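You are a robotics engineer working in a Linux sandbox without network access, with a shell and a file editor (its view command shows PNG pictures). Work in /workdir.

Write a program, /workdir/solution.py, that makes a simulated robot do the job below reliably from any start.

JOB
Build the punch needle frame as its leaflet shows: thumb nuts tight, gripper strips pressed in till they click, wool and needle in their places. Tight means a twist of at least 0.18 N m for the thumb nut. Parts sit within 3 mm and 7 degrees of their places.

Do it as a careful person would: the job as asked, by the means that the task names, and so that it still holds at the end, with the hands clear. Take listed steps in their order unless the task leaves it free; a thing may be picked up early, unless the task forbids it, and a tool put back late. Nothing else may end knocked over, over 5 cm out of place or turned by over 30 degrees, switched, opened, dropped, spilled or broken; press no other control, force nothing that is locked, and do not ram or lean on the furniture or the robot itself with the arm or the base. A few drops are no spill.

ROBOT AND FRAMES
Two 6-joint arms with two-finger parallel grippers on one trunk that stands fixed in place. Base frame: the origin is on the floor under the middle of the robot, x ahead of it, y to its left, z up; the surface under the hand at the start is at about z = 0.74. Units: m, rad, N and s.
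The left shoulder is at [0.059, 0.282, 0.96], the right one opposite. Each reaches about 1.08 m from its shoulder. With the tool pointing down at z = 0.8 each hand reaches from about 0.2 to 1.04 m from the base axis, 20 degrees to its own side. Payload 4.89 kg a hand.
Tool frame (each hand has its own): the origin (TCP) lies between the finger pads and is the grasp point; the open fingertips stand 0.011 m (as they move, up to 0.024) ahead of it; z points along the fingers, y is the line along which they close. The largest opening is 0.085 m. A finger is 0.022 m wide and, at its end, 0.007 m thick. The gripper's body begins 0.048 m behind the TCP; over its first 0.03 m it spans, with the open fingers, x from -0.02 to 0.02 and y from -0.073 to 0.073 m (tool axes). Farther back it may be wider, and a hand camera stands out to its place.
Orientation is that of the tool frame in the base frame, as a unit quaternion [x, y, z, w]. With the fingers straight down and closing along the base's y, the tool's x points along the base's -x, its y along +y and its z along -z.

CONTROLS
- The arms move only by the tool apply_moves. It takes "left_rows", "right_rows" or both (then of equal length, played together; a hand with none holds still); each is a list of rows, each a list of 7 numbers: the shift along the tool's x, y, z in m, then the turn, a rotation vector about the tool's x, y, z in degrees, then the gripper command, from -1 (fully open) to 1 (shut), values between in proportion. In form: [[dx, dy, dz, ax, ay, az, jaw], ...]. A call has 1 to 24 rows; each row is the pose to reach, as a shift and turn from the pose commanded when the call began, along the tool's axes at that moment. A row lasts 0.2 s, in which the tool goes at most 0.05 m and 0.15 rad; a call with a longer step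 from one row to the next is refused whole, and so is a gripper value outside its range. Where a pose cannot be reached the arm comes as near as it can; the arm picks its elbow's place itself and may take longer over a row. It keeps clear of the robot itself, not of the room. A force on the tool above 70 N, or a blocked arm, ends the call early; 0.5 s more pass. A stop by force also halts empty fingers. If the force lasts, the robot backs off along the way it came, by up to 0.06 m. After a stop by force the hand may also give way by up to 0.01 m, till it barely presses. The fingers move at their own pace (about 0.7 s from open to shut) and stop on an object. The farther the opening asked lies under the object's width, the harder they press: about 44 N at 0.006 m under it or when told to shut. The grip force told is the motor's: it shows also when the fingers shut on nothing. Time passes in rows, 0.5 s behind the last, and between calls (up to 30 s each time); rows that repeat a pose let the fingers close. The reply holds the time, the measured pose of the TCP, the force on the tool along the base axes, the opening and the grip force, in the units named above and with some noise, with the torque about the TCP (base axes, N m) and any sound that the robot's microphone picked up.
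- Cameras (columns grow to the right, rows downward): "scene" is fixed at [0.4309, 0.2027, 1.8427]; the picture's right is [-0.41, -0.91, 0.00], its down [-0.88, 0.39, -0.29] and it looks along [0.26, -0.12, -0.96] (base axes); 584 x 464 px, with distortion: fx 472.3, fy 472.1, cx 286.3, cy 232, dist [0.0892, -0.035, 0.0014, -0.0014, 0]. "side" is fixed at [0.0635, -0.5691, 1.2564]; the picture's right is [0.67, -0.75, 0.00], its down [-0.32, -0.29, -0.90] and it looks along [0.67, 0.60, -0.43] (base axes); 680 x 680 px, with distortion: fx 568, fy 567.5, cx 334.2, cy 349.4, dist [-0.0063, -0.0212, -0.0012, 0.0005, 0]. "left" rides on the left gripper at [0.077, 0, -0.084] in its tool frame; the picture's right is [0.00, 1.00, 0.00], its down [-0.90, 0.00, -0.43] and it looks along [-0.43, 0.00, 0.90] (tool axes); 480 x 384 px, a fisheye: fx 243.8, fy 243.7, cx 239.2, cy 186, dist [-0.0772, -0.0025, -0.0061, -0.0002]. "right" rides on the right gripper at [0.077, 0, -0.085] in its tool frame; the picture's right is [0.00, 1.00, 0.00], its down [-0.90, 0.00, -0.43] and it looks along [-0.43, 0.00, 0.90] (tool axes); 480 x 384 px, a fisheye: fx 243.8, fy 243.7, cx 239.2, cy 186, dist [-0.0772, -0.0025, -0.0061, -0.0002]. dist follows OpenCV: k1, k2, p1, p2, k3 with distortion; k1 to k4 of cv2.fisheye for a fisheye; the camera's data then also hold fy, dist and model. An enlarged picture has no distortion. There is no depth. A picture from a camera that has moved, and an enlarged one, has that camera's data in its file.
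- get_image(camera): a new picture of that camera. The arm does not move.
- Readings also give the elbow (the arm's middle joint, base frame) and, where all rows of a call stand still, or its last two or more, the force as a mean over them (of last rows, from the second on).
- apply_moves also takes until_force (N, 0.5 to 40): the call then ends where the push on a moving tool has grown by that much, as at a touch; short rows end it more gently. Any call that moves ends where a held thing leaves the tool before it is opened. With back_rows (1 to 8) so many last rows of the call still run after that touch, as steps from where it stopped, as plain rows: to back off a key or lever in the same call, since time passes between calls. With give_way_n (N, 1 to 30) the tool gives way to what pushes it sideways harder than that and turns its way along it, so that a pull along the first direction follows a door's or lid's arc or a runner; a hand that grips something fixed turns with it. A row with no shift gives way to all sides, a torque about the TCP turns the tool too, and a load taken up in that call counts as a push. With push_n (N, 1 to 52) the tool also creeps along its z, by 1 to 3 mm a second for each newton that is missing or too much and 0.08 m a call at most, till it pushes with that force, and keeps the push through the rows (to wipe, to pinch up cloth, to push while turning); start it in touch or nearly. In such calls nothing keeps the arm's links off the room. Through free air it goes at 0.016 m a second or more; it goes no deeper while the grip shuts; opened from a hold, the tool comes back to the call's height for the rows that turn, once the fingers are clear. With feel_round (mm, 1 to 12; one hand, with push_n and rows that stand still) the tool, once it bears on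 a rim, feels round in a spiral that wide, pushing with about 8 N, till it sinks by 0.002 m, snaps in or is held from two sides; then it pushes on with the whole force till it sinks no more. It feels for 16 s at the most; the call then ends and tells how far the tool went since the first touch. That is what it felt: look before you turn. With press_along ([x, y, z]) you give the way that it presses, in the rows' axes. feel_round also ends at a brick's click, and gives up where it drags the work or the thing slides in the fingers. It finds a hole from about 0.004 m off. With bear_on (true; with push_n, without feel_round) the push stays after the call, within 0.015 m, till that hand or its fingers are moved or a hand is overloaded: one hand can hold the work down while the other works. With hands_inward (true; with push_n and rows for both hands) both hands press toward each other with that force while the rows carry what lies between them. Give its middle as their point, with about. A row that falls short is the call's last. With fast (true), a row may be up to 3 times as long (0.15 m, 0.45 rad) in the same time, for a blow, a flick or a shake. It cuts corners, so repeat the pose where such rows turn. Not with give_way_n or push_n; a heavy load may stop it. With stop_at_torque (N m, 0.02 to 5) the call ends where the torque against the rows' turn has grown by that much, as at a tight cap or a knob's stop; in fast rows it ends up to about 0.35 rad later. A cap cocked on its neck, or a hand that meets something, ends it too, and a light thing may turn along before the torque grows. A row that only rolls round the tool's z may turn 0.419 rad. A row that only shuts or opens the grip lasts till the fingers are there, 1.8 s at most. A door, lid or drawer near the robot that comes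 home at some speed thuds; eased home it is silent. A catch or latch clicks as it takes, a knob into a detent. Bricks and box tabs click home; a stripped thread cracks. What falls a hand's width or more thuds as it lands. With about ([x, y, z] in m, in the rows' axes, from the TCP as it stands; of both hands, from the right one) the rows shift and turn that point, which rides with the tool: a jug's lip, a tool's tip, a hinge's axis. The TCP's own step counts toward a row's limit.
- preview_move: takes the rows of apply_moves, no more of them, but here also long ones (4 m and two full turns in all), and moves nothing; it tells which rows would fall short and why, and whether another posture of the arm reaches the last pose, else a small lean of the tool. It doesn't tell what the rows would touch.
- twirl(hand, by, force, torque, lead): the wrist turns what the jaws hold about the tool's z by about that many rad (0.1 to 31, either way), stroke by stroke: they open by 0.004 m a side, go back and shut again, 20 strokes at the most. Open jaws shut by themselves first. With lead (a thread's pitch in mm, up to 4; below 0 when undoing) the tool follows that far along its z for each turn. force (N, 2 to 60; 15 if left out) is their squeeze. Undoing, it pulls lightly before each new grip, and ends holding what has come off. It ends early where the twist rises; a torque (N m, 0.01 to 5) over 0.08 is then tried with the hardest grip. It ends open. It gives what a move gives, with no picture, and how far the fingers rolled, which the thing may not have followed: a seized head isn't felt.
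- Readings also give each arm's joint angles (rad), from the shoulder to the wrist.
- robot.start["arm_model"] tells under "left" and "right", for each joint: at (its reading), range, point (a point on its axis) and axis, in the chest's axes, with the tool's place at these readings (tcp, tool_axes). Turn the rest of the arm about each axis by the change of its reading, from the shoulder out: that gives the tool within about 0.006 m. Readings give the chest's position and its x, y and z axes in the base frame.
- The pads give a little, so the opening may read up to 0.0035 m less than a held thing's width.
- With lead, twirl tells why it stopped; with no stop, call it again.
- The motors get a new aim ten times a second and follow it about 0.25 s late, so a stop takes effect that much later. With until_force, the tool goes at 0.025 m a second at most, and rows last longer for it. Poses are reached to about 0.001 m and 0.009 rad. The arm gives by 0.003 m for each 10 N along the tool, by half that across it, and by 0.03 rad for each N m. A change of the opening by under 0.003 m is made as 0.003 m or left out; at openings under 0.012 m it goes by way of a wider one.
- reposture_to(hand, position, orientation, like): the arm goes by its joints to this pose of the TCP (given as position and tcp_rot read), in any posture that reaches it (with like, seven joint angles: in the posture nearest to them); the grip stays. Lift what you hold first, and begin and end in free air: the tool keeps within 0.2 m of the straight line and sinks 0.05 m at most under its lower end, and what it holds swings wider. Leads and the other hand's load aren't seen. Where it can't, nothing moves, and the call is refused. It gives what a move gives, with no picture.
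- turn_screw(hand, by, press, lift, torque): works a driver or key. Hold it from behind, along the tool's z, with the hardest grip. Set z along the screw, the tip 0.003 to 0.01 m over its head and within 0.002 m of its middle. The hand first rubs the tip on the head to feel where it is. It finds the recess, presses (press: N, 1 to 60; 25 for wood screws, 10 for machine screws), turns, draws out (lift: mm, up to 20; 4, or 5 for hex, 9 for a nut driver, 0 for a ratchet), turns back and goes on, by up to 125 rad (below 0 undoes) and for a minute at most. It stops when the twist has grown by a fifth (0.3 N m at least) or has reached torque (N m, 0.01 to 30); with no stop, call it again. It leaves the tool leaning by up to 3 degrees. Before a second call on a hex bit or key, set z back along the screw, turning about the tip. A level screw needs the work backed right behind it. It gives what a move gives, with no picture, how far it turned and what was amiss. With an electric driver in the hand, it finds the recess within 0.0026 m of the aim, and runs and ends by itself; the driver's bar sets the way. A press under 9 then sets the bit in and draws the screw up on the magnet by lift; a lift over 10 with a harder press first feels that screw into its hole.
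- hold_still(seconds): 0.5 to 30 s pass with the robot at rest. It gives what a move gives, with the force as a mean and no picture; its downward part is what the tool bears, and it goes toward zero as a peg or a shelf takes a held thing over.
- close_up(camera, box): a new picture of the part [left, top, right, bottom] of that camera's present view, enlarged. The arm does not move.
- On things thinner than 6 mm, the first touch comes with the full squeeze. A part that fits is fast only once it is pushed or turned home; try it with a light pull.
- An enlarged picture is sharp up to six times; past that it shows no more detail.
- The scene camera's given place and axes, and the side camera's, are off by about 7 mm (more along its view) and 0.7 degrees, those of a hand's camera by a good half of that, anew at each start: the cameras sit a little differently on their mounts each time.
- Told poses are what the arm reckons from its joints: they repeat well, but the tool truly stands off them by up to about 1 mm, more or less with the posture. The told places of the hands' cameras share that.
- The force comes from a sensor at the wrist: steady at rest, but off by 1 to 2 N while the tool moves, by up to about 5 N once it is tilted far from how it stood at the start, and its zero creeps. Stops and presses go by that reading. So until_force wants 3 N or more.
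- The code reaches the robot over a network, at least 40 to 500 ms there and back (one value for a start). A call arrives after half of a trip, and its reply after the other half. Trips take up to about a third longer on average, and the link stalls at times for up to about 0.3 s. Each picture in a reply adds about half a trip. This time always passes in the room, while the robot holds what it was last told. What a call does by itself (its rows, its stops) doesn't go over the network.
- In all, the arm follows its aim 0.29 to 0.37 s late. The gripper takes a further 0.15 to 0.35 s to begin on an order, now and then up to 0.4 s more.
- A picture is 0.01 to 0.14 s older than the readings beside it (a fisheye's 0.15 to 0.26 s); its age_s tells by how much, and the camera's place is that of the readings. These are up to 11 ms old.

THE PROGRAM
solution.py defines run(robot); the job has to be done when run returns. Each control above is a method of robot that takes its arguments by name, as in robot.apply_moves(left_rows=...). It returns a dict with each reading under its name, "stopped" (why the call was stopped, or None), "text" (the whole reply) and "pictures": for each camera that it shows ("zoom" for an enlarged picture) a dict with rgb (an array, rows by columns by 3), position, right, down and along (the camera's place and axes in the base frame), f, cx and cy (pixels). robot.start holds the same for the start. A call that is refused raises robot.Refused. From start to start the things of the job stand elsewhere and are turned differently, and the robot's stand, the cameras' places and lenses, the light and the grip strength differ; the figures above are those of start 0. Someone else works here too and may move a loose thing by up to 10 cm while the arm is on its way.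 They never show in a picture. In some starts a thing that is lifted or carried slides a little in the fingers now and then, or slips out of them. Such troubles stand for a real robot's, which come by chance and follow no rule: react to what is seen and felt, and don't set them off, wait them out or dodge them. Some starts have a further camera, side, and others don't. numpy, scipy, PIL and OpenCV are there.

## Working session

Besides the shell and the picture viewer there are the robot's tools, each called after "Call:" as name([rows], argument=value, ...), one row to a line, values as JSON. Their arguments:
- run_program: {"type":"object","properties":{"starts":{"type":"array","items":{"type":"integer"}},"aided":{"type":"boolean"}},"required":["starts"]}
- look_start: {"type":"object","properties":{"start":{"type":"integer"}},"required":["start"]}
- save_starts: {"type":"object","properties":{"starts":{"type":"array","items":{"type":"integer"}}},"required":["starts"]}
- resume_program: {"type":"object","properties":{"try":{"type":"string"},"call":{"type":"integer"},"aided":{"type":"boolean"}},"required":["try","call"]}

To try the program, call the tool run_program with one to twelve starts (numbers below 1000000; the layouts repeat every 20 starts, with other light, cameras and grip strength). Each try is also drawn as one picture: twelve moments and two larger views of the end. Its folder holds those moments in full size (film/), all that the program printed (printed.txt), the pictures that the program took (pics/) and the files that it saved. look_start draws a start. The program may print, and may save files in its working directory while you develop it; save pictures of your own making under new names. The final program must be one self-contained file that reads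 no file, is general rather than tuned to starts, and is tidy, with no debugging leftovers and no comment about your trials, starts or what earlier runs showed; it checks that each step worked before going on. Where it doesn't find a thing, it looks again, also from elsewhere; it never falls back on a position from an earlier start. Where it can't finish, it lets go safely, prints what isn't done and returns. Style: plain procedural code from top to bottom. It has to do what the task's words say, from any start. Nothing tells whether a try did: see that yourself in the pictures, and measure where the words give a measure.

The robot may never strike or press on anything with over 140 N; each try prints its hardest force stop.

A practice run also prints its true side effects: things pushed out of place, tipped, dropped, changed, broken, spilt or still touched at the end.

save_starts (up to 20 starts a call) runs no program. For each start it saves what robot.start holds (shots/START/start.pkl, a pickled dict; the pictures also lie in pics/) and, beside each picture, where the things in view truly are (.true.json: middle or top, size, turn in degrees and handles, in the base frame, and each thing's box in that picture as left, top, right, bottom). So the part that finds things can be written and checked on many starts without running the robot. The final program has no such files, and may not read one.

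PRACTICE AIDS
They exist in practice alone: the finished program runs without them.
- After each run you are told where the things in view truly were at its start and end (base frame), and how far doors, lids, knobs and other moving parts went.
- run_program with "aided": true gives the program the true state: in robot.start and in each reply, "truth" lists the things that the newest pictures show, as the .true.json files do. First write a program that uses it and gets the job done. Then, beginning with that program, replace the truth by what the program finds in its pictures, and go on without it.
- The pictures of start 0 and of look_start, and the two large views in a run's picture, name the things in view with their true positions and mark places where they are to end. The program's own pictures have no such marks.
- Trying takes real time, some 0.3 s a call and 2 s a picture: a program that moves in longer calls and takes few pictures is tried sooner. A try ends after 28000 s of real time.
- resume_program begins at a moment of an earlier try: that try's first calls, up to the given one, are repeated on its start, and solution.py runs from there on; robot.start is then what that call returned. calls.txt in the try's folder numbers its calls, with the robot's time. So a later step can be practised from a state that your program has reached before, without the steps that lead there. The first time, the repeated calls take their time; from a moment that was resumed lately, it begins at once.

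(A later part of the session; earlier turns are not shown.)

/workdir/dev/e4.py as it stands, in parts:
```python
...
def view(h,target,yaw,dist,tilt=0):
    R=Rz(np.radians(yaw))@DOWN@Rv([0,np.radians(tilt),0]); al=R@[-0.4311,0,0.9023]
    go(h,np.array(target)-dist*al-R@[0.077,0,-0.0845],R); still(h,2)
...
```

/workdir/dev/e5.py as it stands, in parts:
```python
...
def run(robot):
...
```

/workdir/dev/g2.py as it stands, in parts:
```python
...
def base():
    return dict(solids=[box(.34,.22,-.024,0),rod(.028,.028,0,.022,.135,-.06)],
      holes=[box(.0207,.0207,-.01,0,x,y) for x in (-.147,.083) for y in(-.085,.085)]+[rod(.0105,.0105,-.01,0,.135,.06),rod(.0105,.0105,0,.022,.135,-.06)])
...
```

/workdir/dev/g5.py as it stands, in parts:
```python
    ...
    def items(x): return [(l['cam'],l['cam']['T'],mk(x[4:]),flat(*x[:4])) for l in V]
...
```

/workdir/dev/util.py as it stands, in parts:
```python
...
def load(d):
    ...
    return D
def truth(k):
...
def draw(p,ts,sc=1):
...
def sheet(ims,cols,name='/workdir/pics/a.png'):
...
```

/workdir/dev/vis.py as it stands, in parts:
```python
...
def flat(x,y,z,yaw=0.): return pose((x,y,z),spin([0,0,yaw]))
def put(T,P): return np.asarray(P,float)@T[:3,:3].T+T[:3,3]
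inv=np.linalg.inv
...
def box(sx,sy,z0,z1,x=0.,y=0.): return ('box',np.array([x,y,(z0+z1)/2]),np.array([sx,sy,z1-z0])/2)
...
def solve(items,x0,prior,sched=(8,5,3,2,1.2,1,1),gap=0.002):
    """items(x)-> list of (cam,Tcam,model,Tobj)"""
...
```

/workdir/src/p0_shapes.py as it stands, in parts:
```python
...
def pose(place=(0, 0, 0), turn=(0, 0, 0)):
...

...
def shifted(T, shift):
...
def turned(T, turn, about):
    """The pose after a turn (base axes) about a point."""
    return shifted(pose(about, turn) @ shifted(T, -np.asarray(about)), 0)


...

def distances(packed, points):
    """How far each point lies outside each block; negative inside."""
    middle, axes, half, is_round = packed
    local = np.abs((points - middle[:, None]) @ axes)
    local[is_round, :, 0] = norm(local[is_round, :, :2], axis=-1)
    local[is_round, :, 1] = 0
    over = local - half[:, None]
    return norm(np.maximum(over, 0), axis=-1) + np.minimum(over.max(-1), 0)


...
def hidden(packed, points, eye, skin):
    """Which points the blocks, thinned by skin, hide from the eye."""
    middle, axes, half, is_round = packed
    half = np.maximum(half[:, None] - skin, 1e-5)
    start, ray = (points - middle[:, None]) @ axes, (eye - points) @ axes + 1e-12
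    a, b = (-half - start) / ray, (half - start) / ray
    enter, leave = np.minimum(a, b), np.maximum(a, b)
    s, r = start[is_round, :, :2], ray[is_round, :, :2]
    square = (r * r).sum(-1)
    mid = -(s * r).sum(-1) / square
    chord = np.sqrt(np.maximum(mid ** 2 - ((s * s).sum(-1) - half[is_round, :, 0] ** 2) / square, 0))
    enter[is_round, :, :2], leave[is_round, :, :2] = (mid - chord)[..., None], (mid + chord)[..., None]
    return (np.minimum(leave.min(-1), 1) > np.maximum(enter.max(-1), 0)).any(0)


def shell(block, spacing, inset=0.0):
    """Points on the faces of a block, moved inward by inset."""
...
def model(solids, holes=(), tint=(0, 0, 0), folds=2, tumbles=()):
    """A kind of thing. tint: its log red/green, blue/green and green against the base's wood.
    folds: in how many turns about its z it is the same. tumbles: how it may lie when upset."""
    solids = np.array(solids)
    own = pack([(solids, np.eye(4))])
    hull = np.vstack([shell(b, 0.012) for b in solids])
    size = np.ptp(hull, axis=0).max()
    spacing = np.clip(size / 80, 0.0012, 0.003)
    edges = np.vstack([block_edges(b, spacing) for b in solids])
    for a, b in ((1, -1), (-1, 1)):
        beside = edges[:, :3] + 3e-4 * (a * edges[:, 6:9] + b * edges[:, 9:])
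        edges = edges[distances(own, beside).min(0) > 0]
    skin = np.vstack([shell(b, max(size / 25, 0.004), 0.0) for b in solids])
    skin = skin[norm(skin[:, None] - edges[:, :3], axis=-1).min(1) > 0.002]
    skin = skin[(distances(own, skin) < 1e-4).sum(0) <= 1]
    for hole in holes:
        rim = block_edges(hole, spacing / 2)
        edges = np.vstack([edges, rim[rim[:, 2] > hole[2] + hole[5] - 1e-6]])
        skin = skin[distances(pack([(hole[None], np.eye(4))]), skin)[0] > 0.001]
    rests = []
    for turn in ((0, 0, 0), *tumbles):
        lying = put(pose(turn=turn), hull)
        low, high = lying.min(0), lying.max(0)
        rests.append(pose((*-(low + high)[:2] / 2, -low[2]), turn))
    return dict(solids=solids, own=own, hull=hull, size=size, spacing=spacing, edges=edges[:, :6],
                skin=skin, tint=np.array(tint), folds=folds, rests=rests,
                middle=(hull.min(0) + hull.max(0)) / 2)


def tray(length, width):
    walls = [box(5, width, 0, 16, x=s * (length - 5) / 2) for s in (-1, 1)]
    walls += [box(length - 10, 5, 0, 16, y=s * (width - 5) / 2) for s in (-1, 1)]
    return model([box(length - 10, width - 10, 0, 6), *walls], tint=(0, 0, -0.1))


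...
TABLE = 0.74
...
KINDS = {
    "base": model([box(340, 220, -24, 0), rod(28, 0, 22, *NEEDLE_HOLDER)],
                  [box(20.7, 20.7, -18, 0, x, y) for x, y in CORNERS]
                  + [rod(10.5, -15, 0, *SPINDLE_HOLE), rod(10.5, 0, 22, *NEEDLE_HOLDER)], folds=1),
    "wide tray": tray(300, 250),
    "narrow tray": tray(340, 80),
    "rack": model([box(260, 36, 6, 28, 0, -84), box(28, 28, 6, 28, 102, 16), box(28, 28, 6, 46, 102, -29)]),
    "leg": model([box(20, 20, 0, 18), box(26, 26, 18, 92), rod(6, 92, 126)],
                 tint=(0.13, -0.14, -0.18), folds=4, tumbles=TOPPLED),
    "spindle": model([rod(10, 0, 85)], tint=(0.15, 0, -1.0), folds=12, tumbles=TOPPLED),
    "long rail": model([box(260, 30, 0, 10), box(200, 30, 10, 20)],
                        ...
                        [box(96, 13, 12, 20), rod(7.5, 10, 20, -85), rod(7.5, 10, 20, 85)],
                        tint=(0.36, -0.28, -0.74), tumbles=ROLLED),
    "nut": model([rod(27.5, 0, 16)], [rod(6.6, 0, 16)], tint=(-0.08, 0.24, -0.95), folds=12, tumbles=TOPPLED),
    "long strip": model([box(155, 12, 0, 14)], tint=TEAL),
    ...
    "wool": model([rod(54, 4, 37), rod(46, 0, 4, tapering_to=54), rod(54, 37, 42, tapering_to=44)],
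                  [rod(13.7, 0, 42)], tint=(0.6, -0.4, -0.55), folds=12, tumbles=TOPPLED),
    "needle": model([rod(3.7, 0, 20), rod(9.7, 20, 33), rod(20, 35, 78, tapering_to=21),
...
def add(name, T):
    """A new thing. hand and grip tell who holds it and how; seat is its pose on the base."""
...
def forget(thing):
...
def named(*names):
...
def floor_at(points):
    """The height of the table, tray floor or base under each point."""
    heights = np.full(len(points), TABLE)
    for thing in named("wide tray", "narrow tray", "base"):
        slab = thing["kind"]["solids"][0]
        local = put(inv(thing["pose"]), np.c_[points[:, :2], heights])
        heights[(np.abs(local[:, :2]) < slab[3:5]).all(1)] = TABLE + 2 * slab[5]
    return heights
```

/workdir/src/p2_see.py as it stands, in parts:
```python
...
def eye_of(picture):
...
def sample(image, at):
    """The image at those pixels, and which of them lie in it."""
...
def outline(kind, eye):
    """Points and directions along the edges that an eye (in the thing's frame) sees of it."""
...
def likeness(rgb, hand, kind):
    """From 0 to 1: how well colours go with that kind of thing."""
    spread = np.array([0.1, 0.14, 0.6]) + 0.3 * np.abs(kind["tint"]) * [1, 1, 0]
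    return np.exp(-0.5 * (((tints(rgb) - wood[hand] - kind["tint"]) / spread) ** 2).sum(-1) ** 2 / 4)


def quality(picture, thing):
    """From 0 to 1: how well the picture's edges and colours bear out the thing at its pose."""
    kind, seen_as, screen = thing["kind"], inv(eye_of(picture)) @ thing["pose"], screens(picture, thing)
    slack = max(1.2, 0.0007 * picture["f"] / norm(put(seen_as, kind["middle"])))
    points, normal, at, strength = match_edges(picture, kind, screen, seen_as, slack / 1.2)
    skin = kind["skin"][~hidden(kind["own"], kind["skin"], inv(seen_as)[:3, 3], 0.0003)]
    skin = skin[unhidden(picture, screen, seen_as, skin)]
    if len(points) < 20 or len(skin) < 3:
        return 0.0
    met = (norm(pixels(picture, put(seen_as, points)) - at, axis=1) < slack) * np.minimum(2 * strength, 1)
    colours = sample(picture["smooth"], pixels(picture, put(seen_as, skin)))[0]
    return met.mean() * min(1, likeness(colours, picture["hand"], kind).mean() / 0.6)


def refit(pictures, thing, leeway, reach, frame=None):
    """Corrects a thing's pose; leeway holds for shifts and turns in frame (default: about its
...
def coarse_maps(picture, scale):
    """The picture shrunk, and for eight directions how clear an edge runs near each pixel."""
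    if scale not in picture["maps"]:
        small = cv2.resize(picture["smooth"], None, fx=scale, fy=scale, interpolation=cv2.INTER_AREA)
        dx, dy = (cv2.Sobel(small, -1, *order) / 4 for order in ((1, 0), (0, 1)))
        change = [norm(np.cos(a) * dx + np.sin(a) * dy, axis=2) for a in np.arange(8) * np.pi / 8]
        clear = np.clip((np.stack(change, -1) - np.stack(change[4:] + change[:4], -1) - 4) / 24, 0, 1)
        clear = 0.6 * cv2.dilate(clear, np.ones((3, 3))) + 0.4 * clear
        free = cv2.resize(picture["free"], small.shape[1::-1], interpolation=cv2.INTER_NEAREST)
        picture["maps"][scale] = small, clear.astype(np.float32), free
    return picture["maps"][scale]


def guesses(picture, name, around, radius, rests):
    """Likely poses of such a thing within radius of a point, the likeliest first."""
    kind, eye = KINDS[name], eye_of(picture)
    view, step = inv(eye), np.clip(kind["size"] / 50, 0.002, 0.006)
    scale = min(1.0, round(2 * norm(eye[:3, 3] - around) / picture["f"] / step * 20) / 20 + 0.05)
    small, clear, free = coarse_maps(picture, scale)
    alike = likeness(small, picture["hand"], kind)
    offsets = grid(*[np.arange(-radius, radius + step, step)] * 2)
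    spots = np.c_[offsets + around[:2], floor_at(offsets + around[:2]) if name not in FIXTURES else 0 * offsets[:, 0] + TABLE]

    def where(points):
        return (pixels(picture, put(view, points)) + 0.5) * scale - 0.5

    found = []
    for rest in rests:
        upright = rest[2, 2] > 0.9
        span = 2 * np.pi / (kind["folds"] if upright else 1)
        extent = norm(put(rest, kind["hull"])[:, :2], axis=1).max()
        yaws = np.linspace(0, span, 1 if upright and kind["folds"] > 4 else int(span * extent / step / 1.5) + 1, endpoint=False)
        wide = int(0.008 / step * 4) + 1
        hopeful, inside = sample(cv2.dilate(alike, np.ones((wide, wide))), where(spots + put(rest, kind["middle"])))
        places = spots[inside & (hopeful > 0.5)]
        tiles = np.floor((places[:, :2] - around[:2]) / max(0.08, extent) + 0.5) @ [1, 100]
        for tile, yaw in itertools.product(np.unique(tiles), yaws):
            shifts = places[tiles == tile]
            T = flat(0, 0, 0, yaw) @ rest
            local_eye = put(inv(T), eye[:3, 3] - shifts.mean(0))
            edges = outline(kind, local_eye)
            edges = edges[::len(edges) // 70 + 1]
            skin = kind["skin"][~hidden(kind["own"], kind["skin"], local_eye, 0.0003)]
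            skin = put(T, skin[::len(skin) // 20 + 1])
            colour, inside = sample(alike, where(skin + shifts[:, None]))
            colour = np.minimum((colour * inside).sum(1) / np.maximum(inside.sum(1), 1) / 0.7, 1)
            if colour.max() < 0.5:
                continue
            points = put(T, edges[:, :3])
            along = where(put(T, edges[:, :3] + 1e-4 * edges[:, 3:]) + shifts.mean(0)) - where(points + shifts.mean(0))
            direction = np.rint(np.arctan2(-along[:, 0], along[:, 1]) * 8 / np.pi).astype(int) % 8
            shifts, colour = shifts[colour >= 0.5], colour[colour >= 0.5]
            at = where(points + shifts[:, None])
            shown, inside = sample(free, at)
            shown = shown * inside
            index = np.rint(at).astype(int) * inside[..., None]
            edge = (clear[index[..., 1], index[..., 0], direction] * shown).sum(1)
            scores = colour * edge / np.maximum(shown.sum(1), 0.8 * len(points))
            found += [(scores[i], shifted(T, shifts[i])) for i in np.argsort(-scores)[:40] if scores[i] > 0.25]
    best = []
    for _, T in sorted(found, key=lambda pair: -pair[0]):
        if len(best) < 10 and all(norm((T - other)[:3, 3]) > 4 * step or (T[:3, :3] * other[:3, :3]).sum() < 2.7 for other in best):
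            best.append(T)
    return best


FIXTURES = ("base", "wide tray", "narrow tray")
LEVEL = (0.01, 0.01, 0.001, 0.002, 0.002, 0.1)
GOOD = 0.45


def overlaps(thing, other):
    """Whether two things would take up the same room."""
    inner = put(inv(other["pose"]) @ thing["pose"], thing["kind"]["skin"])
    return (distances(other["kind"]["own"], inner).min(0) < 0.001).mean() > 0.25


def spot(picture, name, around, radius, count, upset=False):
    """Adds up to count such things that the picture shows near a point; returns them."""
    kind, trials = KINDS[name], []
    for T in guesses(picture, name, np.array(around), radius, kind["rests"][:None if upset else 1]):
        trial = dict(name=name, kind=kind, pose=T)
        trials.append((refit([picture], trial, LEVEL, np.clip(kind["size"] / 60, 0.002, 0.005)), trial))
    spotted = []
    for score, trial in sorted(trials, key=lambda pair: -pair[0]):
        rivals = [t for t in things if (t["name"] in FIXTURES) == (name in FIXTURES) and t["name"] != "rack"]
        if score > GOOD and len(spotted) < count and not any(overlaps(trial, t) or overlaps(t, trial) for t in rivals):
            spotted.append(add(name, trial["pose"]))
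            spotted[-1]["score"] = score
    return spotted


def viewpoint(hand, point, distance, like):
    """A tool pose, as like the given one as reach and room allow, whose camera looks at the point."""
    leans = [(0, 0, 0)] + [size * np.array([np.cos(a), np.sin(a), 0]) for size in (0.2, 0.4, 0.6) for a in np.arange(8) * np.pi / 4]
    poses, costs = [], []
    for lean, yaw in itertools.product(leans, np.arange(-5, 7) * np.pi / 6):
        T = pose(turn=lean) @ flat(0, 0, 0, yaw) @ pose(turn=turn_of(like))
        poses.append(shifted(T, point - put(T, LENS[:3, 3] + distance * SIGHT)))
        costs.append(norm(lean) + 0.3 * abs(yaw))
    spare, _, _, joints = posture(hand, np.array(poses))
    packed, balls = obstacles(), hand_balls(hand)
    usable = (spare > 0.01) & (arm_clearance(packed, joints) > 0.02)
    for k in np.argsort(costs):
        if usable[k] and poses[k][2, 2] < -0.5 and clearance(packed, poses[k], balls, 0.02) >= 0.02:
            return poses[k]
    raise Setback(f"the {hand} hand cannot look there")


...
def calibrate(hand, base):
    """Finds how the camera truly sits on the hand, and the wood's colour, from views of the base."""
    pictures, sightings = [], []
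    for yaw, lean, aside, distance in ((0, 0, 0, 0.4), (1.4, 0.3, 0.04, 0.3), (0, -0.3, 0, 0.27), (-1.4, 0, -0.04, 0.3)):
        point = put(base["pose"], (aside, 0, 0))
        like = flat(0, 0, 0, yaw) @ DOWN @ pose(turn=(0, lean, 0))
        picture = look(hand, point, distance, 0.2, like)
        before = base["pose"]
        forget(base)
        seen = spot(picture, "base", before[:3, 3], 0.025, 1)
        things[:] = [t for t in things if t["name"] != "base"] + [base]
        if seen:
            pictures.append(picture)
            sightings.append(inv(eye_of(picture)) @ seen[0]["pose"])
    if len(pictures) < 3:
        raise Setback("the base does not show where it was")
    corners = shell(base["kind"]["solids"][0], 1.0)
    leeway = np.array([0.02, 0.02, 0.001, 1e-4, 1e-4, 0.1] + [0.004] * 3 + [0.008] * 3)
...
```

View /workdir/pics/a.png

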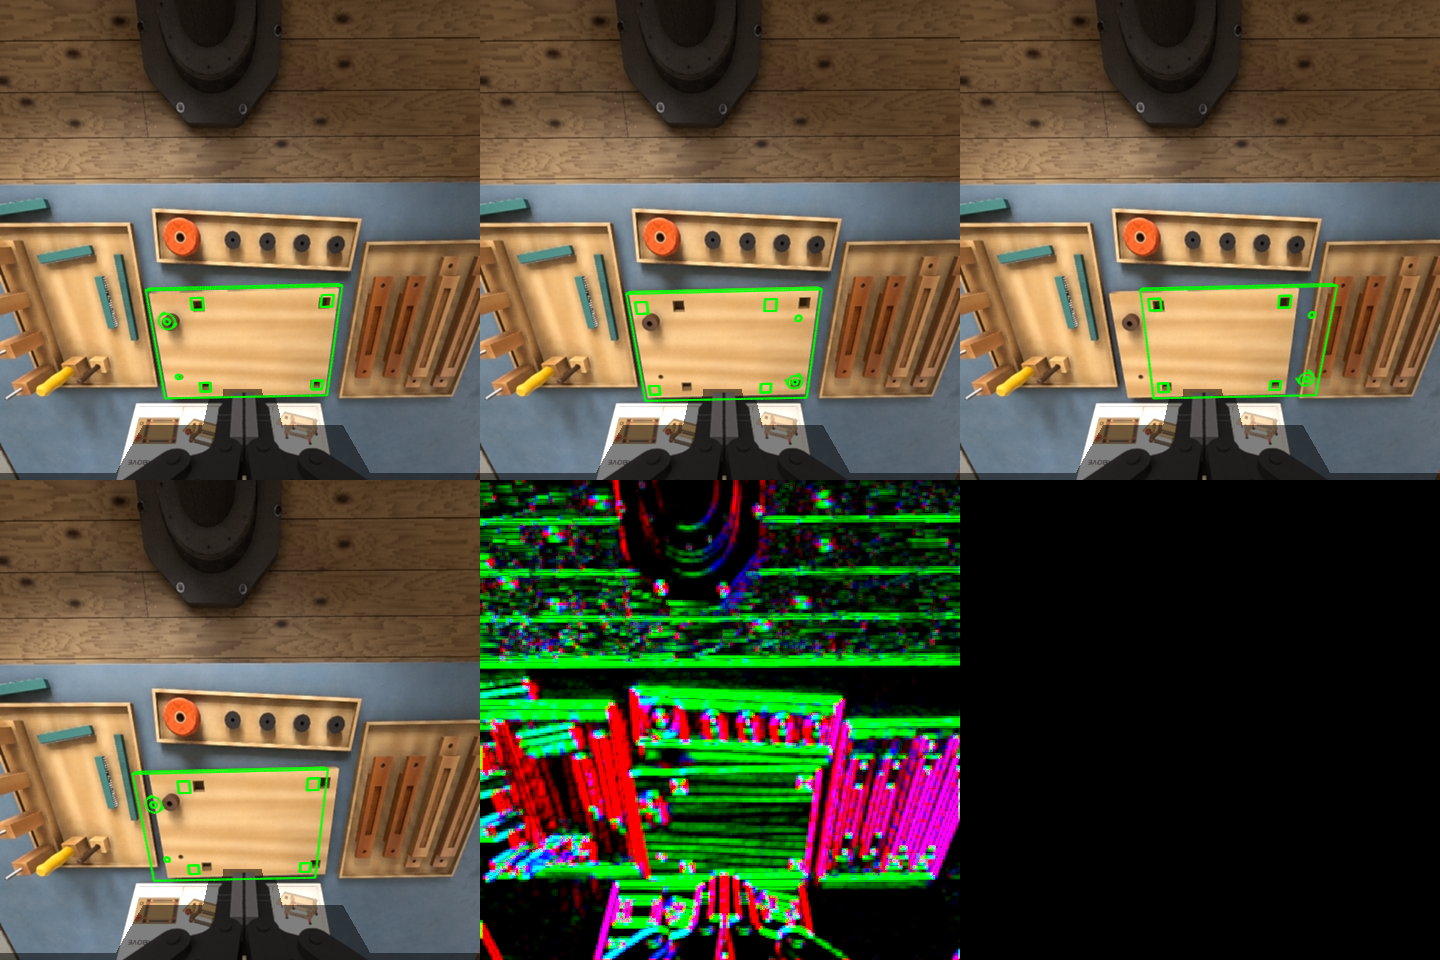

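```bash
cd /workdir; python3 - <<'E'
import re
s=open('src/p2_see.py').read()
a=s.index('def spot('); b=s.index('def viewpoint')
s=s[:a]+'''def spot(views, name, count, upset=False, leeway=LEVEL):
    """Adds up to count such things, the clearest in the views (picture, point, radius); returns them."""
    kind, trials = KINDS[name], []
    for picture, around, radius in views:
        for T in guesses(picture, name, around, radius, kind["rests"][:None if upset else 1]):
            trial = dict(name=name, kind=kind, pose=T)
            trials.append((refit([picture], trial, leeway, np.clip(kind["size"] / 60, 0.002, 0.005)), trial))
    spotted = []
    for score, trial in sorted(trials, key=lambda pair: -pair[0]):
        rivals = [t for t in things if (t["name"] in FIXTURES) == (name in FIXTURES) and t["name"] != "rack"]
        if score > GOOD and len(spotted) < count and not any(overlaps(trial, t) or overlaps(t, trial) for t in rivals):
            spotted.append(add(name, trial["pose"]))
            spotted[-1]["score"] = score
    return spotted


'''+s[b:]
s=s.replace('seen = spot(picture, "base", before[:3, 3], 0.025, 1)','seen = spot([(picture, before[:3, 3], 0.025)], "base", 1, leeway=UNSURE)')
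s=s.replace('GOOD = 0.45','UNSURE = (0.01, 0.01, 0.008, 0.015, 0.015, 0.1)\nGOOD = 0.45')
open('src/p2_see.py','w').write(s)
s=open('src/p0_shapes.py').read()
s=s.replace('skin = np.vstack([shell(b, max(size / 25, 0.004), 0.0) for b in solids])','skin = np.vstack([shell(b, np.clip(size / 30, 0.003, 0.01 if size > 0.28 else 0.005)) for b in solids])')
open('src/p0_shapes.py','w').write(s)
E
cat > build.sh <<'E'
#!/bin/bash
# ./build.sh [extra dev file ...]
cd /workdir; cat src/p*.py > dev/core.py; cat dev/core.py "$@" > solution.py; python3 -m py_compile solution.py
E
chmod +x build.sh; ./build.sh; cd dev; cat > t4.py <<'E'
from util import *
core.GOOD=0.3
ims=[]
N={'wide tray':2,'narrow tray':1,'wool':1,'long strip':2,'short strip':2,'nut':4,'short rail':2,'long rail':2,'needle':1,'leg':4,'spindle':1}
for d in sys.argv[2:]:
    D=load(d); k=int(d.split('start')[1]); base=add('base',D['things'][0][1]); TR=truth(k)
    sw=[p for p in D['LOG'] if p['tag']=='sweep']; bx,by=base['pose'][:2,3]
    V=[(sw[0],np.array([bx-.04,by+.35,TABLE]),.25),(sw[3],np.array([bx-.04,by-.35,TABLE]),.25),(sw[2],np.array([bx-.24,by,TABLE]),.25)]
    t0=time.time(); out=[]
    for n,c in N.items():
        r=spot(V,n,c+1); sc=[]
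        for t in r:
            e=[norm((T-t['pose'])[:2,3]) for m,T in TR if m==n]
            sc.append('%.2f'%t['score']+('' if not e else '(%.0f)'%(1e3*min(e))))
        for t in r[c:]: forget(t)
        out.append(n+' '+' '.join(sc))
    print(k,'%.0fs'%(time.time()-t0),'; '.join(out))
    ims+=[draw(v[0],things) for v in V[:2]]
sheet(ims,4,sys.argv[1])
E
(python3 t4.py ../pics/a.png ../runs/007_start36 ../runs/008_start2[279] & python3 t4.py ../pics/b.png ../runs/008_start3[247]; wait)
```

```text
32 80s wide tray 0.78 0.56; narrow tray 0.83; wool 0.83(1); long strip 0.95 0.55 0.52; short strip 0.97 0.97 0.35; nut 0.97(193) 0.89(1) 0.89(1) 0.77(2) 0.68(1); short rail 0.98(1) 0.96(1) 0.88(64); long rail 0.99(1) 0.85(1) 0.49(783); needle 0.73(3) 0.45(23); leg 0.94(1) 0.93(1) 0.79(3) 0.75(763) 0.75(763); spindle 0.93(1) 0.82(586)
34 111s wide tray 0.69 0.64; narrow tray 0.66 0.42; wool 0.75(5) 0.31(428); long strip 0.90 0.78 0.63; short strip 0.98 0.95 0.59; nut 0.91(1) 0.90(1) 0.87(1) 0.66(0) 0.65(153); short rail 0.98(1) 0.93(1) 0.84(58); long rail 0.96(1) 0.91(1) 0.47(821); needle 0.77(3) 0.39(22); leg 0.92(3) 0.91(1) 0.79(2) 0.76(3) 0.68(783); spindle 0.99(1) 0.84(10)
37 103s wide tray 0.81 0.66; narrow tray 0.82; wool 0.83(2); long strip 0.99 0.89 0.44; short strip 0.73 0.37; nut 1.00(157) 0.85(0) 0.81(1) 0.79(0) 0.78(0); short rail 0.90(1) 0.80(7) 0.79(119); long rail 0.92(1) 0.89(1) 0.48(800); needle 0.76(3) 0.60(22); leg 0.81(2) 0.81(1) 0.78(2) 0.75(0) 0.49(533); spindle 0.92(1) 0.85(10)
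36 102s wide tray 0.80 0.55 0.44; narrow tray 0.85 0.67; wool 0.87(1) 0.36(460); long strip 0.96 0.82 0.75; short strip 0.84 0.69 0.52; nut 0.98(168) 0.90(1) 0.89(1) 0.89(1) 0.88(1); short rail 0.94(0) 0.91(66) 0.79(2); long rail 0.83(2) 0.65(135) 0.62(588); needle 0.79(5); leg 0.88(2) 0.86(2) 0.83(1) 0.74(370) 0.73(294); spindle 0.87(1) 0.86(9)
22 106s wide tray 0.84 0.53; narrow tray 0.83; wool 0.80(0); long strip 0.99 0.91 0.41; short strip 0.95 0.94 0.41; nut 0.98(165) 0.92(1) 0.92(1) 0.90(1) 0.89(1); short rail 0.98(1) 0.97(1) 0.81(117); long rail 0.97(1) 0.88(1) 0.48(825); needle 0.63(3) 0.46(22); leg 0.87(2) 0.84(2) 0.82(1) 0.81(1) 0.67(30); spindle 0.94(0) 0.88(10)
27 98s wide tray 0.89 0.68; narrow tray 0.98 0.59; wool 0.91(0); long strip 0.99 0.91 0.49; short strip 0.90 0.47 0.40; nut 1.00(130) 0.95(0) 0.93(0) 0.88(0) 0.85(1); short rail 0.99(1) 0.85(1) 0.75(119); long rail 0.99(1) 0.85(1) 0.57(438); needle 0.68(6); leg 0.93(1) 0.80(4) 0.79(3) 0.70(2) 0.68(799); spindle 1.00(12) 0.85(2)
29 76s wide tray 0.70 0.69; narrow tray 0.84 0.63; wool 0.81(1); long strip 0.99 0.92 0.44; short strip 0.84 0.71 0.39; nut 0.93(1) 0.92(1) 0.88(1) 0.87(132) 0.66(2); short rail 0.98(2) 0.97(1) 0.84(67); long rail 0.98(2) 0.85(2) 0.46(788); needle 0.71(6); leg 0.86(1) 0.70(2) 0.68(2) 0.65(766) 0.63(759); spindle 0.86(0) 0.82(10)
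```

View /workdir/pics/a.png

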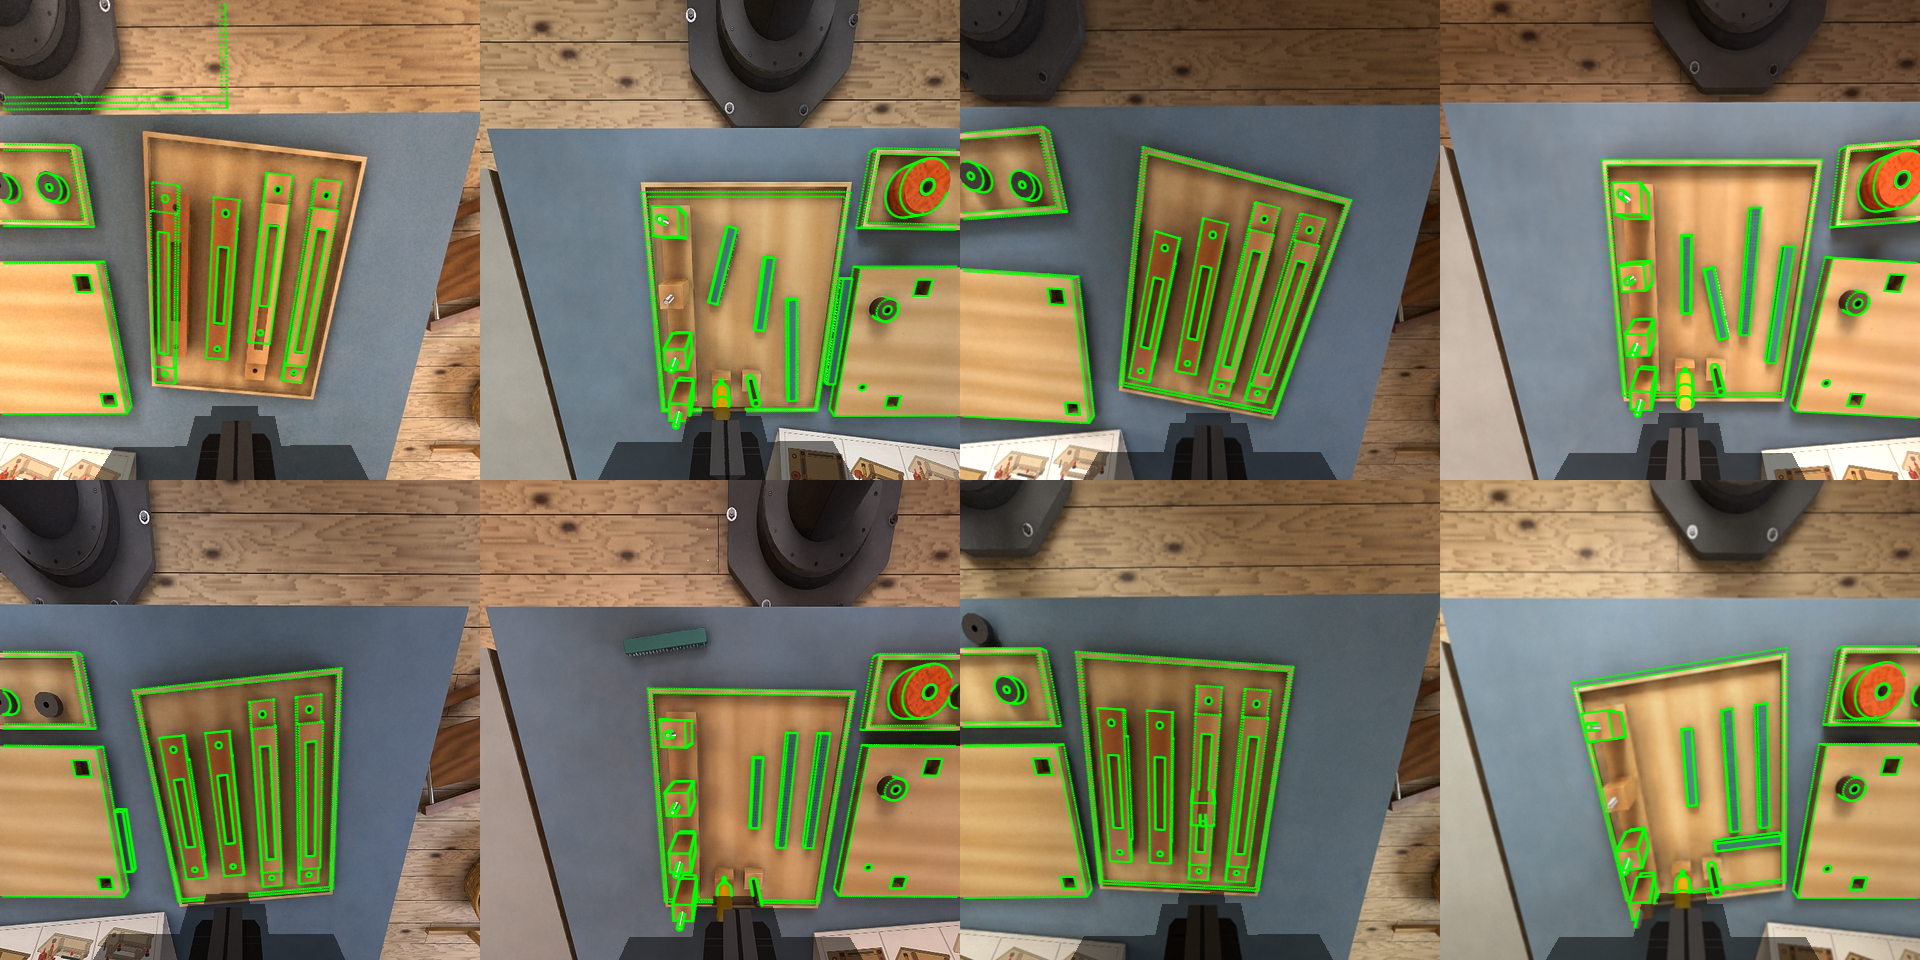

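```bash
cd /workdir/dev; cat > t5.py <<'E'
from util import *
import vis
# tray dimensions
def conv(p): return dict(rgb=p['rgb'],f=p['f'],cx=p['centre'][0],cy=p['centre'][1])
def mk(d):
    L,W,t,h=d
    return dict(solids=[vis.box(L,W,0,.006)]+[vis.box(t,W,0,h,s*(L-t)/2) for s in(1,-1)]+[vis.box(L,t,0,h,0,s*(W-t)/2) for s in(1,-1)],holes=[])
for d in ['../runs/008_start22','../runs/008_start27','../runs/008_start37','../runs/008_start29']:
    D=load(d); base=add('base',D['things'][0][1]); sw=[p for p in D['LOG'] if p['tag']=='sweep']; bx,by=base['pose'][:2,3]
    for n,ps,c,dims in(('wide tray',sw[:2],(bx-.04,by+.35),(.3,.25)),('wide tray',sw[3:5],(bx-.04,by-.33),(.3,.25)),('narrow tray',[sw[2],sw[5]],(bx-.18,by),(.34,.08))):
        t=spot([(ps[0],np.r_[c,TABLE],.08)],n,1)[0]; cs=[conv(p) for p in ps]
        it=lambda x:[(c,eye_of(p),mk(x[3:]),t['pose']@flat(x[0],x[1],0,x[2])) for c,p in zip(cs,ps)]
        x=np.r_[0,0,0,dims[0]+(.008 if n=='wide tray' else 0),dims[1],.005,.016]
        x,rms,fr,sd=vis.solve(it,x,[.01,.01,.03,.01,.01,.001,.001],sched=(5,4,3,2,1.5,1,1)); T=t['pose']@flat(x[0],x[1],0,x[2]); print(d[-2:],n,x[3:]*1e3,round(rms,2),round(fr,2))
        if c[1]<by-.2: print([(m,put(inv(T),S[:3,3])*1e3) for m,S in truth(int(d[-2:])) if m in('leg','spindle','needle')])
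E
python3 t5.py; cat > t6.py <<'E'
from util import *
import cProfile,pstats
D=load('../runs/008_start22'); base=add('base',D['things'][0][1]); sw=[p for p in D['LOG'] if p['tag']=='sweep']; bx,by=base['pose'][:2,3]
V=[(sw[0],np.array([bx-.04,by+.35,TABLE]),.25)]
def f():
  for n,c in {'wide tray':1,'narrow tray':1,'wool':1,'long strip':2,'nut':4,'long rail':2,'short rail':2,'leg':4}.items():
    t=time.time(); spot(V,n,c); print(n,round(time.time()-t,1),end='; ')
cProfile.run('f()','/tmp/p'); pstats.Stats('/tmp/p').sort_stats('tottime').print_stats(8)
E
python3 t6.py | grep -v '^$' | cut -c1-150
```

```text
22 wide tray [311.359 251.065   5.118  14.513] 0.18 0.9
22 wide tray [309.474 250.081   4.878  15.6  ] 0.25 0.93
[('leg', array([106.531,  84.765,   9.637])), ('leg', array([34.531, 84.506,  9.644])), ('leg', array([-37.468,  84.247,   9.651])), ('leg', array([-109.468,   83.988,    9.658])), ('spindle', array([-101.108,  -15.983,    8.65 ])), ('needle', array([-101.27 ,   29.017,    9.653]))]
22 narrow tray [342.755  80.862   5.19   13.154] 0.34 0.83
27 wide tray [309.955 250.227   4.842  15.124] 0.13 0.94
27 wide tray [310.904 250.815   4.814  14.36 ] 0.17 0.97
[('leg', array([-109.238,  -84.494,    9.996])), ('leg', array([-37.231, -84.684,   9.994])), ('leg', array([ 34.776, -84.874,   9.992])), ('leg', array([106.782, -85.064,   9.99 ])), ('spindle', array([98.647, 15.85 ,  8.985])), ('needle', array([ 99.153, -29.147,   9.987]))]
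27 narrow tray [327.953  80.651   5.052  13.824] 0.17 0.82
37 wide tray [306.833 245.587   5.     15.795] 0.33 0.53
37 wide tray [310.138 250.533   4.87   15.154] 0.18 0.91
[('leg', array([107.144,  84.995,   9.574])), ('leg', array([35.138, 85.316,  9.578])), ('leg', array([-36.887,  84.636,   9.582])), ('leg', array([-108.893,   84.957,    9.586])), ('spindle', array([-100.729,  -15.21 ,    8.575])), ('needle', array([-100.903,   29.801,    9.58 ]))]
37 narrow tray [342.491  80.884   5.252  13.119] 0.3 0.84
29 wide tray [310.86  250.96    5.04   14.811] 0.25 0.91
29 wide tray [310.635 251.084   5.079  14.9  ] 0.22 0.87
[('leg', array([-107.659,  -85.317,   10.086])), ('leg', array([-35.958, -85.187,  10.119])), ('leg', array([ 35.742, -85.057,  10.152])), ('leg', array([108.433, -85.064,  10.185])), ('spindle', array([100.135,  15.031,   9.197])), ('needle', array([ 99.882, -30.366,  10.19 ]))]
29 narrow tray [342.492  81.199   5.413  13.273] 0.3 0.81
wide tray 2.6; narrow tray 1.9; wool 0.4; long strip 5.5; nut 0.4; long rail 2.7; short rail 2.0; leg 1.3; Mon Dec 28 11:27:50 2026    /tmp/p
         1334745 function calls (1334674 primitive calls) in 16.768 seconds
   Ordered by: internal time
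   List reduced from 180 to 8 due to restriction <8>
   ncalls  tottime  percall  cumtime  percall filename:lineno(function)
   122595    3.456    0.000    3.456    0.000 {method 'reduce' of 'numpy.ufunc' objects}
        8    3.273    0.409   14.146    1.768 /workdir/dev/core.py:640(guesses)
    24420    2.160    0.000    2.160    0.000 /workdir/dev/core.py:480(pixels)
    46188    1.724    0.000    1.741    0.000 /workdir/dev/core.py:32(put)
    12538    1.714    0.000    4.624    0.000 /workdir/dev/core.py:93(hidden)
    10810    1.280    0.000    1.427    0.000 /workdir/dev/core.py:489(sample)
      568    0.315    0.001    1.879    0.003 /workdir/dev/core.py:547(match_edges)
    42236    0.249    0.000    0.249    0.000 {method 'astype' of 'numpy.ndarray' objects}
```

```bash
cd /workdir; python3 - <<'E'
s=open('src/p0_shapes.py').read()
s=s.replace('''def tray(length, width):
    walls = [box(5, width, 0, 16, x=s * (length - 5) / 2) for s in (-1, 1)]
    walls += [box(length - 10, 5, 0, 16, y=s * (width - 5) / 2) for s in (-1, 1)]''','''def tray(length, width, height):
    walls = [box(5, width, 0, height, x=s * (length - 5) / 2) for s in (-1, 1)]
    walls += [box(length - 10, 5, 0, height, y=s * (width - 5) / 2) for s in (-1, 1)]''')
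s=s.replace('tray(300, 250)','tray(310, 250, 15.5)').replace('tray(340, 80)','tray(342, 80.5, 14)')
s=s.replace('box(260, 36, 6, 28, 0, -84), box(28, 28, 6, 28, 102, 16), box(28, 28, 6, 46, 102, -29)','box(260, 36, 6, 28, 0, -85), box(28, 28, 6, 28, 100, 15), box(28, 28, 6, 46, 100, -30)')
s=s.replace('''    return shifted(pose(about, turn) @ shifted(T, -np.asarray(about)), 0)''','''    return pose(about, turn) @ shifted(T, -np.asarray(about))''')
s=s.replace('''    return (np.minimum(leave.min(-1), 1) > np.maximum(enter.max(-1), 0)).any(0)''','''    return (np.minimum(-largest(-leave), 1) > np.maximum(largest(enter), 0)).any(0)''')
s=s.replace('''    return norm(np.maximum(over, 0), axis=-1) + np.minimum(over.max(-1), 0)''','''    return np.sqrt(np.maximum(over, 0) ** 2 @ np.ones(3)) + np.minimum(largest(over), 0)''')
s=s.replace('''def distances(packed''','''def largest(triples):
    return np.maximum(np.maximum(triples[..., 0], triples[..., 1]), triples[..., 2])


def distances(packed''')
s=s.replace('''                skin=skin, tint''','''                skin=skin, core=np.vstack([shell(b, size / 12, 0.0015) for b in solids]), tint''')
s=s.replace('''TEAL = ''','''SOCKETS = [("leg", flat(x, -0.085, 0.01)) for x in (-0.108, -0.036, 0.036, 0.108)]
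SOCKETS += [("spindle", flat(0.1, 0.015, 0.009)), ("needle", flat(0.1, -0.03, 0.01))]
FIXTURES = ("base", "wide tray", "narrow tray")
TEAL = ''')
s=s.replace('for thing in named("wide tray", "narrow tray", "base"):','for thing in named(*FIXTURES):')
s=s.replace('tint=(0.13, -0.14, -0.18)','tint=(0.13, -0.13, -0.35)').replace('tint=(0.36, -0.28, -0.74)','tint=(0.36, -0.36, -1.0)').replace('tint=(0.6, -0.4, -0.55)','tint=(0.6, -0.3, -0.6)').replace('tint=(-0.08, 0.24, -0.95)','tint=(-0.1, 0.24, -1.0)').replace('tint=(0.15, 0, -1.0)','tint=(0.1, 0, -1.0)')
open('src/p0_shapes.py','w').write(s)
s=open('src/p2_see.py').read()
s=s.replace('FIXTURES = ("base", "wide tray", "narrow tray")\n','')
s=s.replace('''np.array([0.1, 0.14, 0.6]) + 0.3 * np.abs(kind["tint"]) * [1, 1, 0]''','''np.array([0.08, 0.11, 0.6]) + np.abs(kind["tint"]) * [0.15, 0.35, 0]''')
s=s.replace('''    return met.mean() * min(1,''','''    weakest = np.linalg.eigvals(inv(normal.T @ normal + np.eye(2)) @ ((normal.T * met) @ normal + 0.5 * np.eye(2))).real.min()
    return np.sqrt(met.mean() * weakest) * min(1,''')
a=s.index('def overlaps'); b=s.index('def spot')
s=s[:a]+'''def overlaps(thing, other):
    """Whether two things would take up the same room."""
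    return any((distances(b["kind"]["own"], put(inv(b["pose"]) @ a["pose"], a["kind"]["core"])).min(0) < 0).mean() > 0.2
               for a, b in ((thing, other), (other, thing)) if a["kind"]["size"] <= b["kind"]["size"])


'''+s[b:]
s=s.replace('''        rivals = [t for t in things if (t["name"] in FIXTURES) == (name in FIXTURES) and t["name"] != "rack"]
        if score > GOOD and len(spotted) < count and not any(overlaps(trial, t) or overlaps(t, trial) for t in rivals):''','''        if score > GOOD and len(spotted) < count and not any(overlaps(trial, t) for t in things if t["name"] != "rack"):''')
a=s.index('    def where(points):'); b=s.index('    found = []')
s=s[:a]+'''    def where(points, shifts):
        """The shrunk picture's pixels of the points, for each of the shifts."""
        local = [np.add.outer(a, b, dtype=np.float32) for a, b in zip(put(view, shifts).T, view[:3, :3] @ points.T)]
        zoom, centre = np.float32(picture["f"] * scale) / local[2], np.float32((picture["centre"] + 0.5) * scale - 0.5)
        return local[0] * zoom + centre[0], local[1] * zoom + centre[1]

    def read(image, at):
        return cv2.remap(image, *at, cv2.INTER_NEAREST)

'''+s[b:]
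s=s.replace('''        hopeful, inside = sample(cv2.dilate(alike, np.ones((wide, wide))), where(spots + put(rest, kind["middle"])))
        places = spots[inside & (hopeful > 0.5)]
''','''        hopeful, inside = sample(cv2.dilate(alike, np.ones((wide, wide))), np.hstack(where(put(rest, [kind["middle"]]), spots)))
        places = spots[inside & (hopeful > 0.5)]
''')
a=s.index('            T = flat(0, 0, 0, yaw) @ rest'); b=s.index('            found += [(scores')
s=s[:a]+'''            T = flat(0, 0, 0, yaw) @ rest
            local_eye = put(inv(T), eye[:3, 3] - shifts.mean(0))
            skin = kind["skin"][::len(kind["skin"]) // 60 + 1]
            at = where(put(T, skin[~hidden(kind["own"], skin, local_eye, 0.0003)]), shifts)
            colour = np.minimum(read(alike * free, at).sum(1) / np.maximum(read(free, at).sum(1), 1) / 0.7, 1)
            shifts, colour = shifts[colour > 0.5], colour[colour > 0.5]
            if not len(shifts):
                continue
            edges = outline(kind, local_eye)
            edges = edges[::len(edges) // 70 + 1]
            at = where(put(T, edges[:, :3]), shifts)
            ahead = where(put(T, edges[:, :3] + 1e-3 * edges[:, 3:]), shifts[:1])
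            direction = np.rint(np.arctan2(at[0][:1] - ahead[0], ahead[1] - at[1][:1]) * 8 / np.pi) % 8
            shown = read(free, at)
            edge = (read(clear, (at[0], at[1] + direction * len(free))) * shown).sum(1)
            scores = colour * edge / np.maximum(shown.sum(1), 0.8 * len(edges))
'''+s[b:]
s=s.replace('''        picture["maps"][scale] = small, clear.astype(np.float32), free''','''        picture["maps"][scale] = small, np.float32(np.vstack(clear.transpose(2, 0, 1))), np.float32(free)''')
s=s.replace('''    alike = likeness(small, picture["hand"], kind)''','''    alike = np.float32(likeness(small, picture["hand"], kind)) * free''').replace('read(alike * free, at)','read(alike, at)')
open('src/p2_see.py','w').write(s)
E
./build.sh; cd dev; python3 - <<'E'
s=open('t4.py').read()
s=s.replace("N={'wide tray':2,'narrow tray':1,'wool':1,'long strip':2,'short strip':2,'nut':4,'short rail':2,'long rail':2,'needle':1,'leg':4,'spindle':1}","N={'wide tray':2,'narrow tray':1,'wool':1,'long strip':2,'short strip':2,'nut':4,'long rail':2,'short rail':2,'needle':1,'leg':4,'spindle':1}\nZ={'wide tray':[0,1],'narrow tray':[2],'long rail':[0],'short rail':[0]}")
s=s.replace("r=spot(V,n,c+1); sc=[]","t1=time.time(); r=spot([(V[i][0],V[i][1],.12 if 'tray' in n else .28) for i in Z.get(n,[1,2])],n,c+1); sc=['[%.0f]'%(time.time()-t1)]")
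open('t4.py','w').write(s)
E
(python3 t4.py ../pics/a.png ../runs/007_start36 ../runs/008_start2[279] & python3 t4.py ../pics/b.png ../runs/008_start3[247]; wait)
```

```text
32 14s wide tray [1] 0.92 0.53; narrow tray [1] 0.73 0.32; wool [1] 0.78(1); long strip [1] 0.82 0.53 0.51; short strip [2] 0.65 0.54; nut [1] 0.85(1) 0.84(1) 0.65(2) 0.53(235) 0.46(1); long rail [2] 0.98(1) 0.96(1); short rail [1] 0.92(0) 0.92(1); needle [0] 0.57(3) 0.40(23); leg [2] 0.92(1) 0.82(3) 0.82(1) 0.70(2) 0.47(79); spindle [1] 0.88(1) 0.82(10)
34 12s wide tray [1] 0.88 0.70; narrow tray [1] 0.79; wool [1] 0.78(2); long strip [1] 0.88 0.74; short strip [2] 0.95; nut [1] 0.86(1) 0.85(1) 0.81(1) 0.45(1); long rail [1] 0.97(1) 0.95(1); short rail [1] 0.97(1) 0.89(1); needle [0] 0.55(1) 0.34(22); leg [2] 0.91(3) 0.90(1) 0.78(2) 0.70(3) 0.49(79); spindle [1] 0.94(1) 0.84(10)
37 11s wide tray [2] 0.94 0.63; narrow tray [1] 0.80; wool [1] 0.80(2); long strip [1] 0.97 0.92; short strip [2] 0.69; nut [1] 0.72(0) 0.69(0) 0.67(0) 0.66(0); long rail [1] 0.95(1) 0.91(1); short rail [1] 0.95(1) 0.87(1); needle [0] 0.60(3) 0.44(22); leg [2] 0.79(2) 0.77(2) 0.45(17) 0.43(25) 0.39(131); spindle [1] 0.79(1) 0.72(10)
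36 15s wide tray [2] 0.96; narrow tray [1] 0.73 0.41; wool [1] 0.83(1); long strip [1] 0.88 0.81; short strip [1] 0.82 0.68; nut [1] 0.63(1) 0.62(1) 0.62(1) 0.62(1) 0.50(306); long rail [1] 0.70(1) 0.67(2); short rail [2] 0.72(0) 0.68(2); needle [0] 0.73(5); leg [3] 0.86(2) 0.82(1) 0.81(2) 0.47(81) 0.43(420); spindle [1] 0.77(493) 0.72(9)
22 14s wide tray [4] 0.92 0.39; narrow tray [2] 0.46 0.30; wool [1] 0.75(1); long strip [1] 0.98 0.87; short strip [1] 0.92 0.45; nut [1] 0.87(1) 0.87(1) 0.84(1) 0.81(1) 0.37(319); long rail [1] 0.98(1) 0.97(1); short rail [1] 0.95(1) 0.91(1); needle [0] 0.46(3) 0.31(22); leg [1] 0.83(2) 0.81(2) 0.80(1) 0.79(1) 0.45(21); spindle [1] 0.87(10) 0.85(0)
27 10s wide tray [2] 0.77 0.64; narrow tray [1] 0.83 0.39; wool [1] 0.89(0); long strip [1] 0.95 0.90; short strip [1] 0.58; nut [1] 0.94(1) 0.91(0) 0.83(1) 0.78(1) 0.56(149); long rail [1] 0.98(1) 0.85(1); short rail [1] 0.96(1) 0.84(1); needle [0] 0.65(6); leg [1] 0.89(1) 0.79(4) 0.79(3) 0.44(28) 0.40(19); spindle [0] 0.97(12) 0.78(2)
29 9s wide tray [2] 0.92 0.62; narrow tray [1] 0.86 0.31; wool [1] 0.78(1); long strip [1] 0.92 0.74; short strip [1] 0.84; nut [1] 0.89(1) 0.89(1) 0.83(1) 0.47(260) 0.45(1); long rail [1] 0.95(2) 0.84(2); short rail [1] 0.95(2) 0.78(1); needle [0] 0.63(5); leg [1] 0.79(1) 0.65(2) 0.65(2) 0.58(2) 0.46(28); spindle [1] 0.69(10) 0.68(0)
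```

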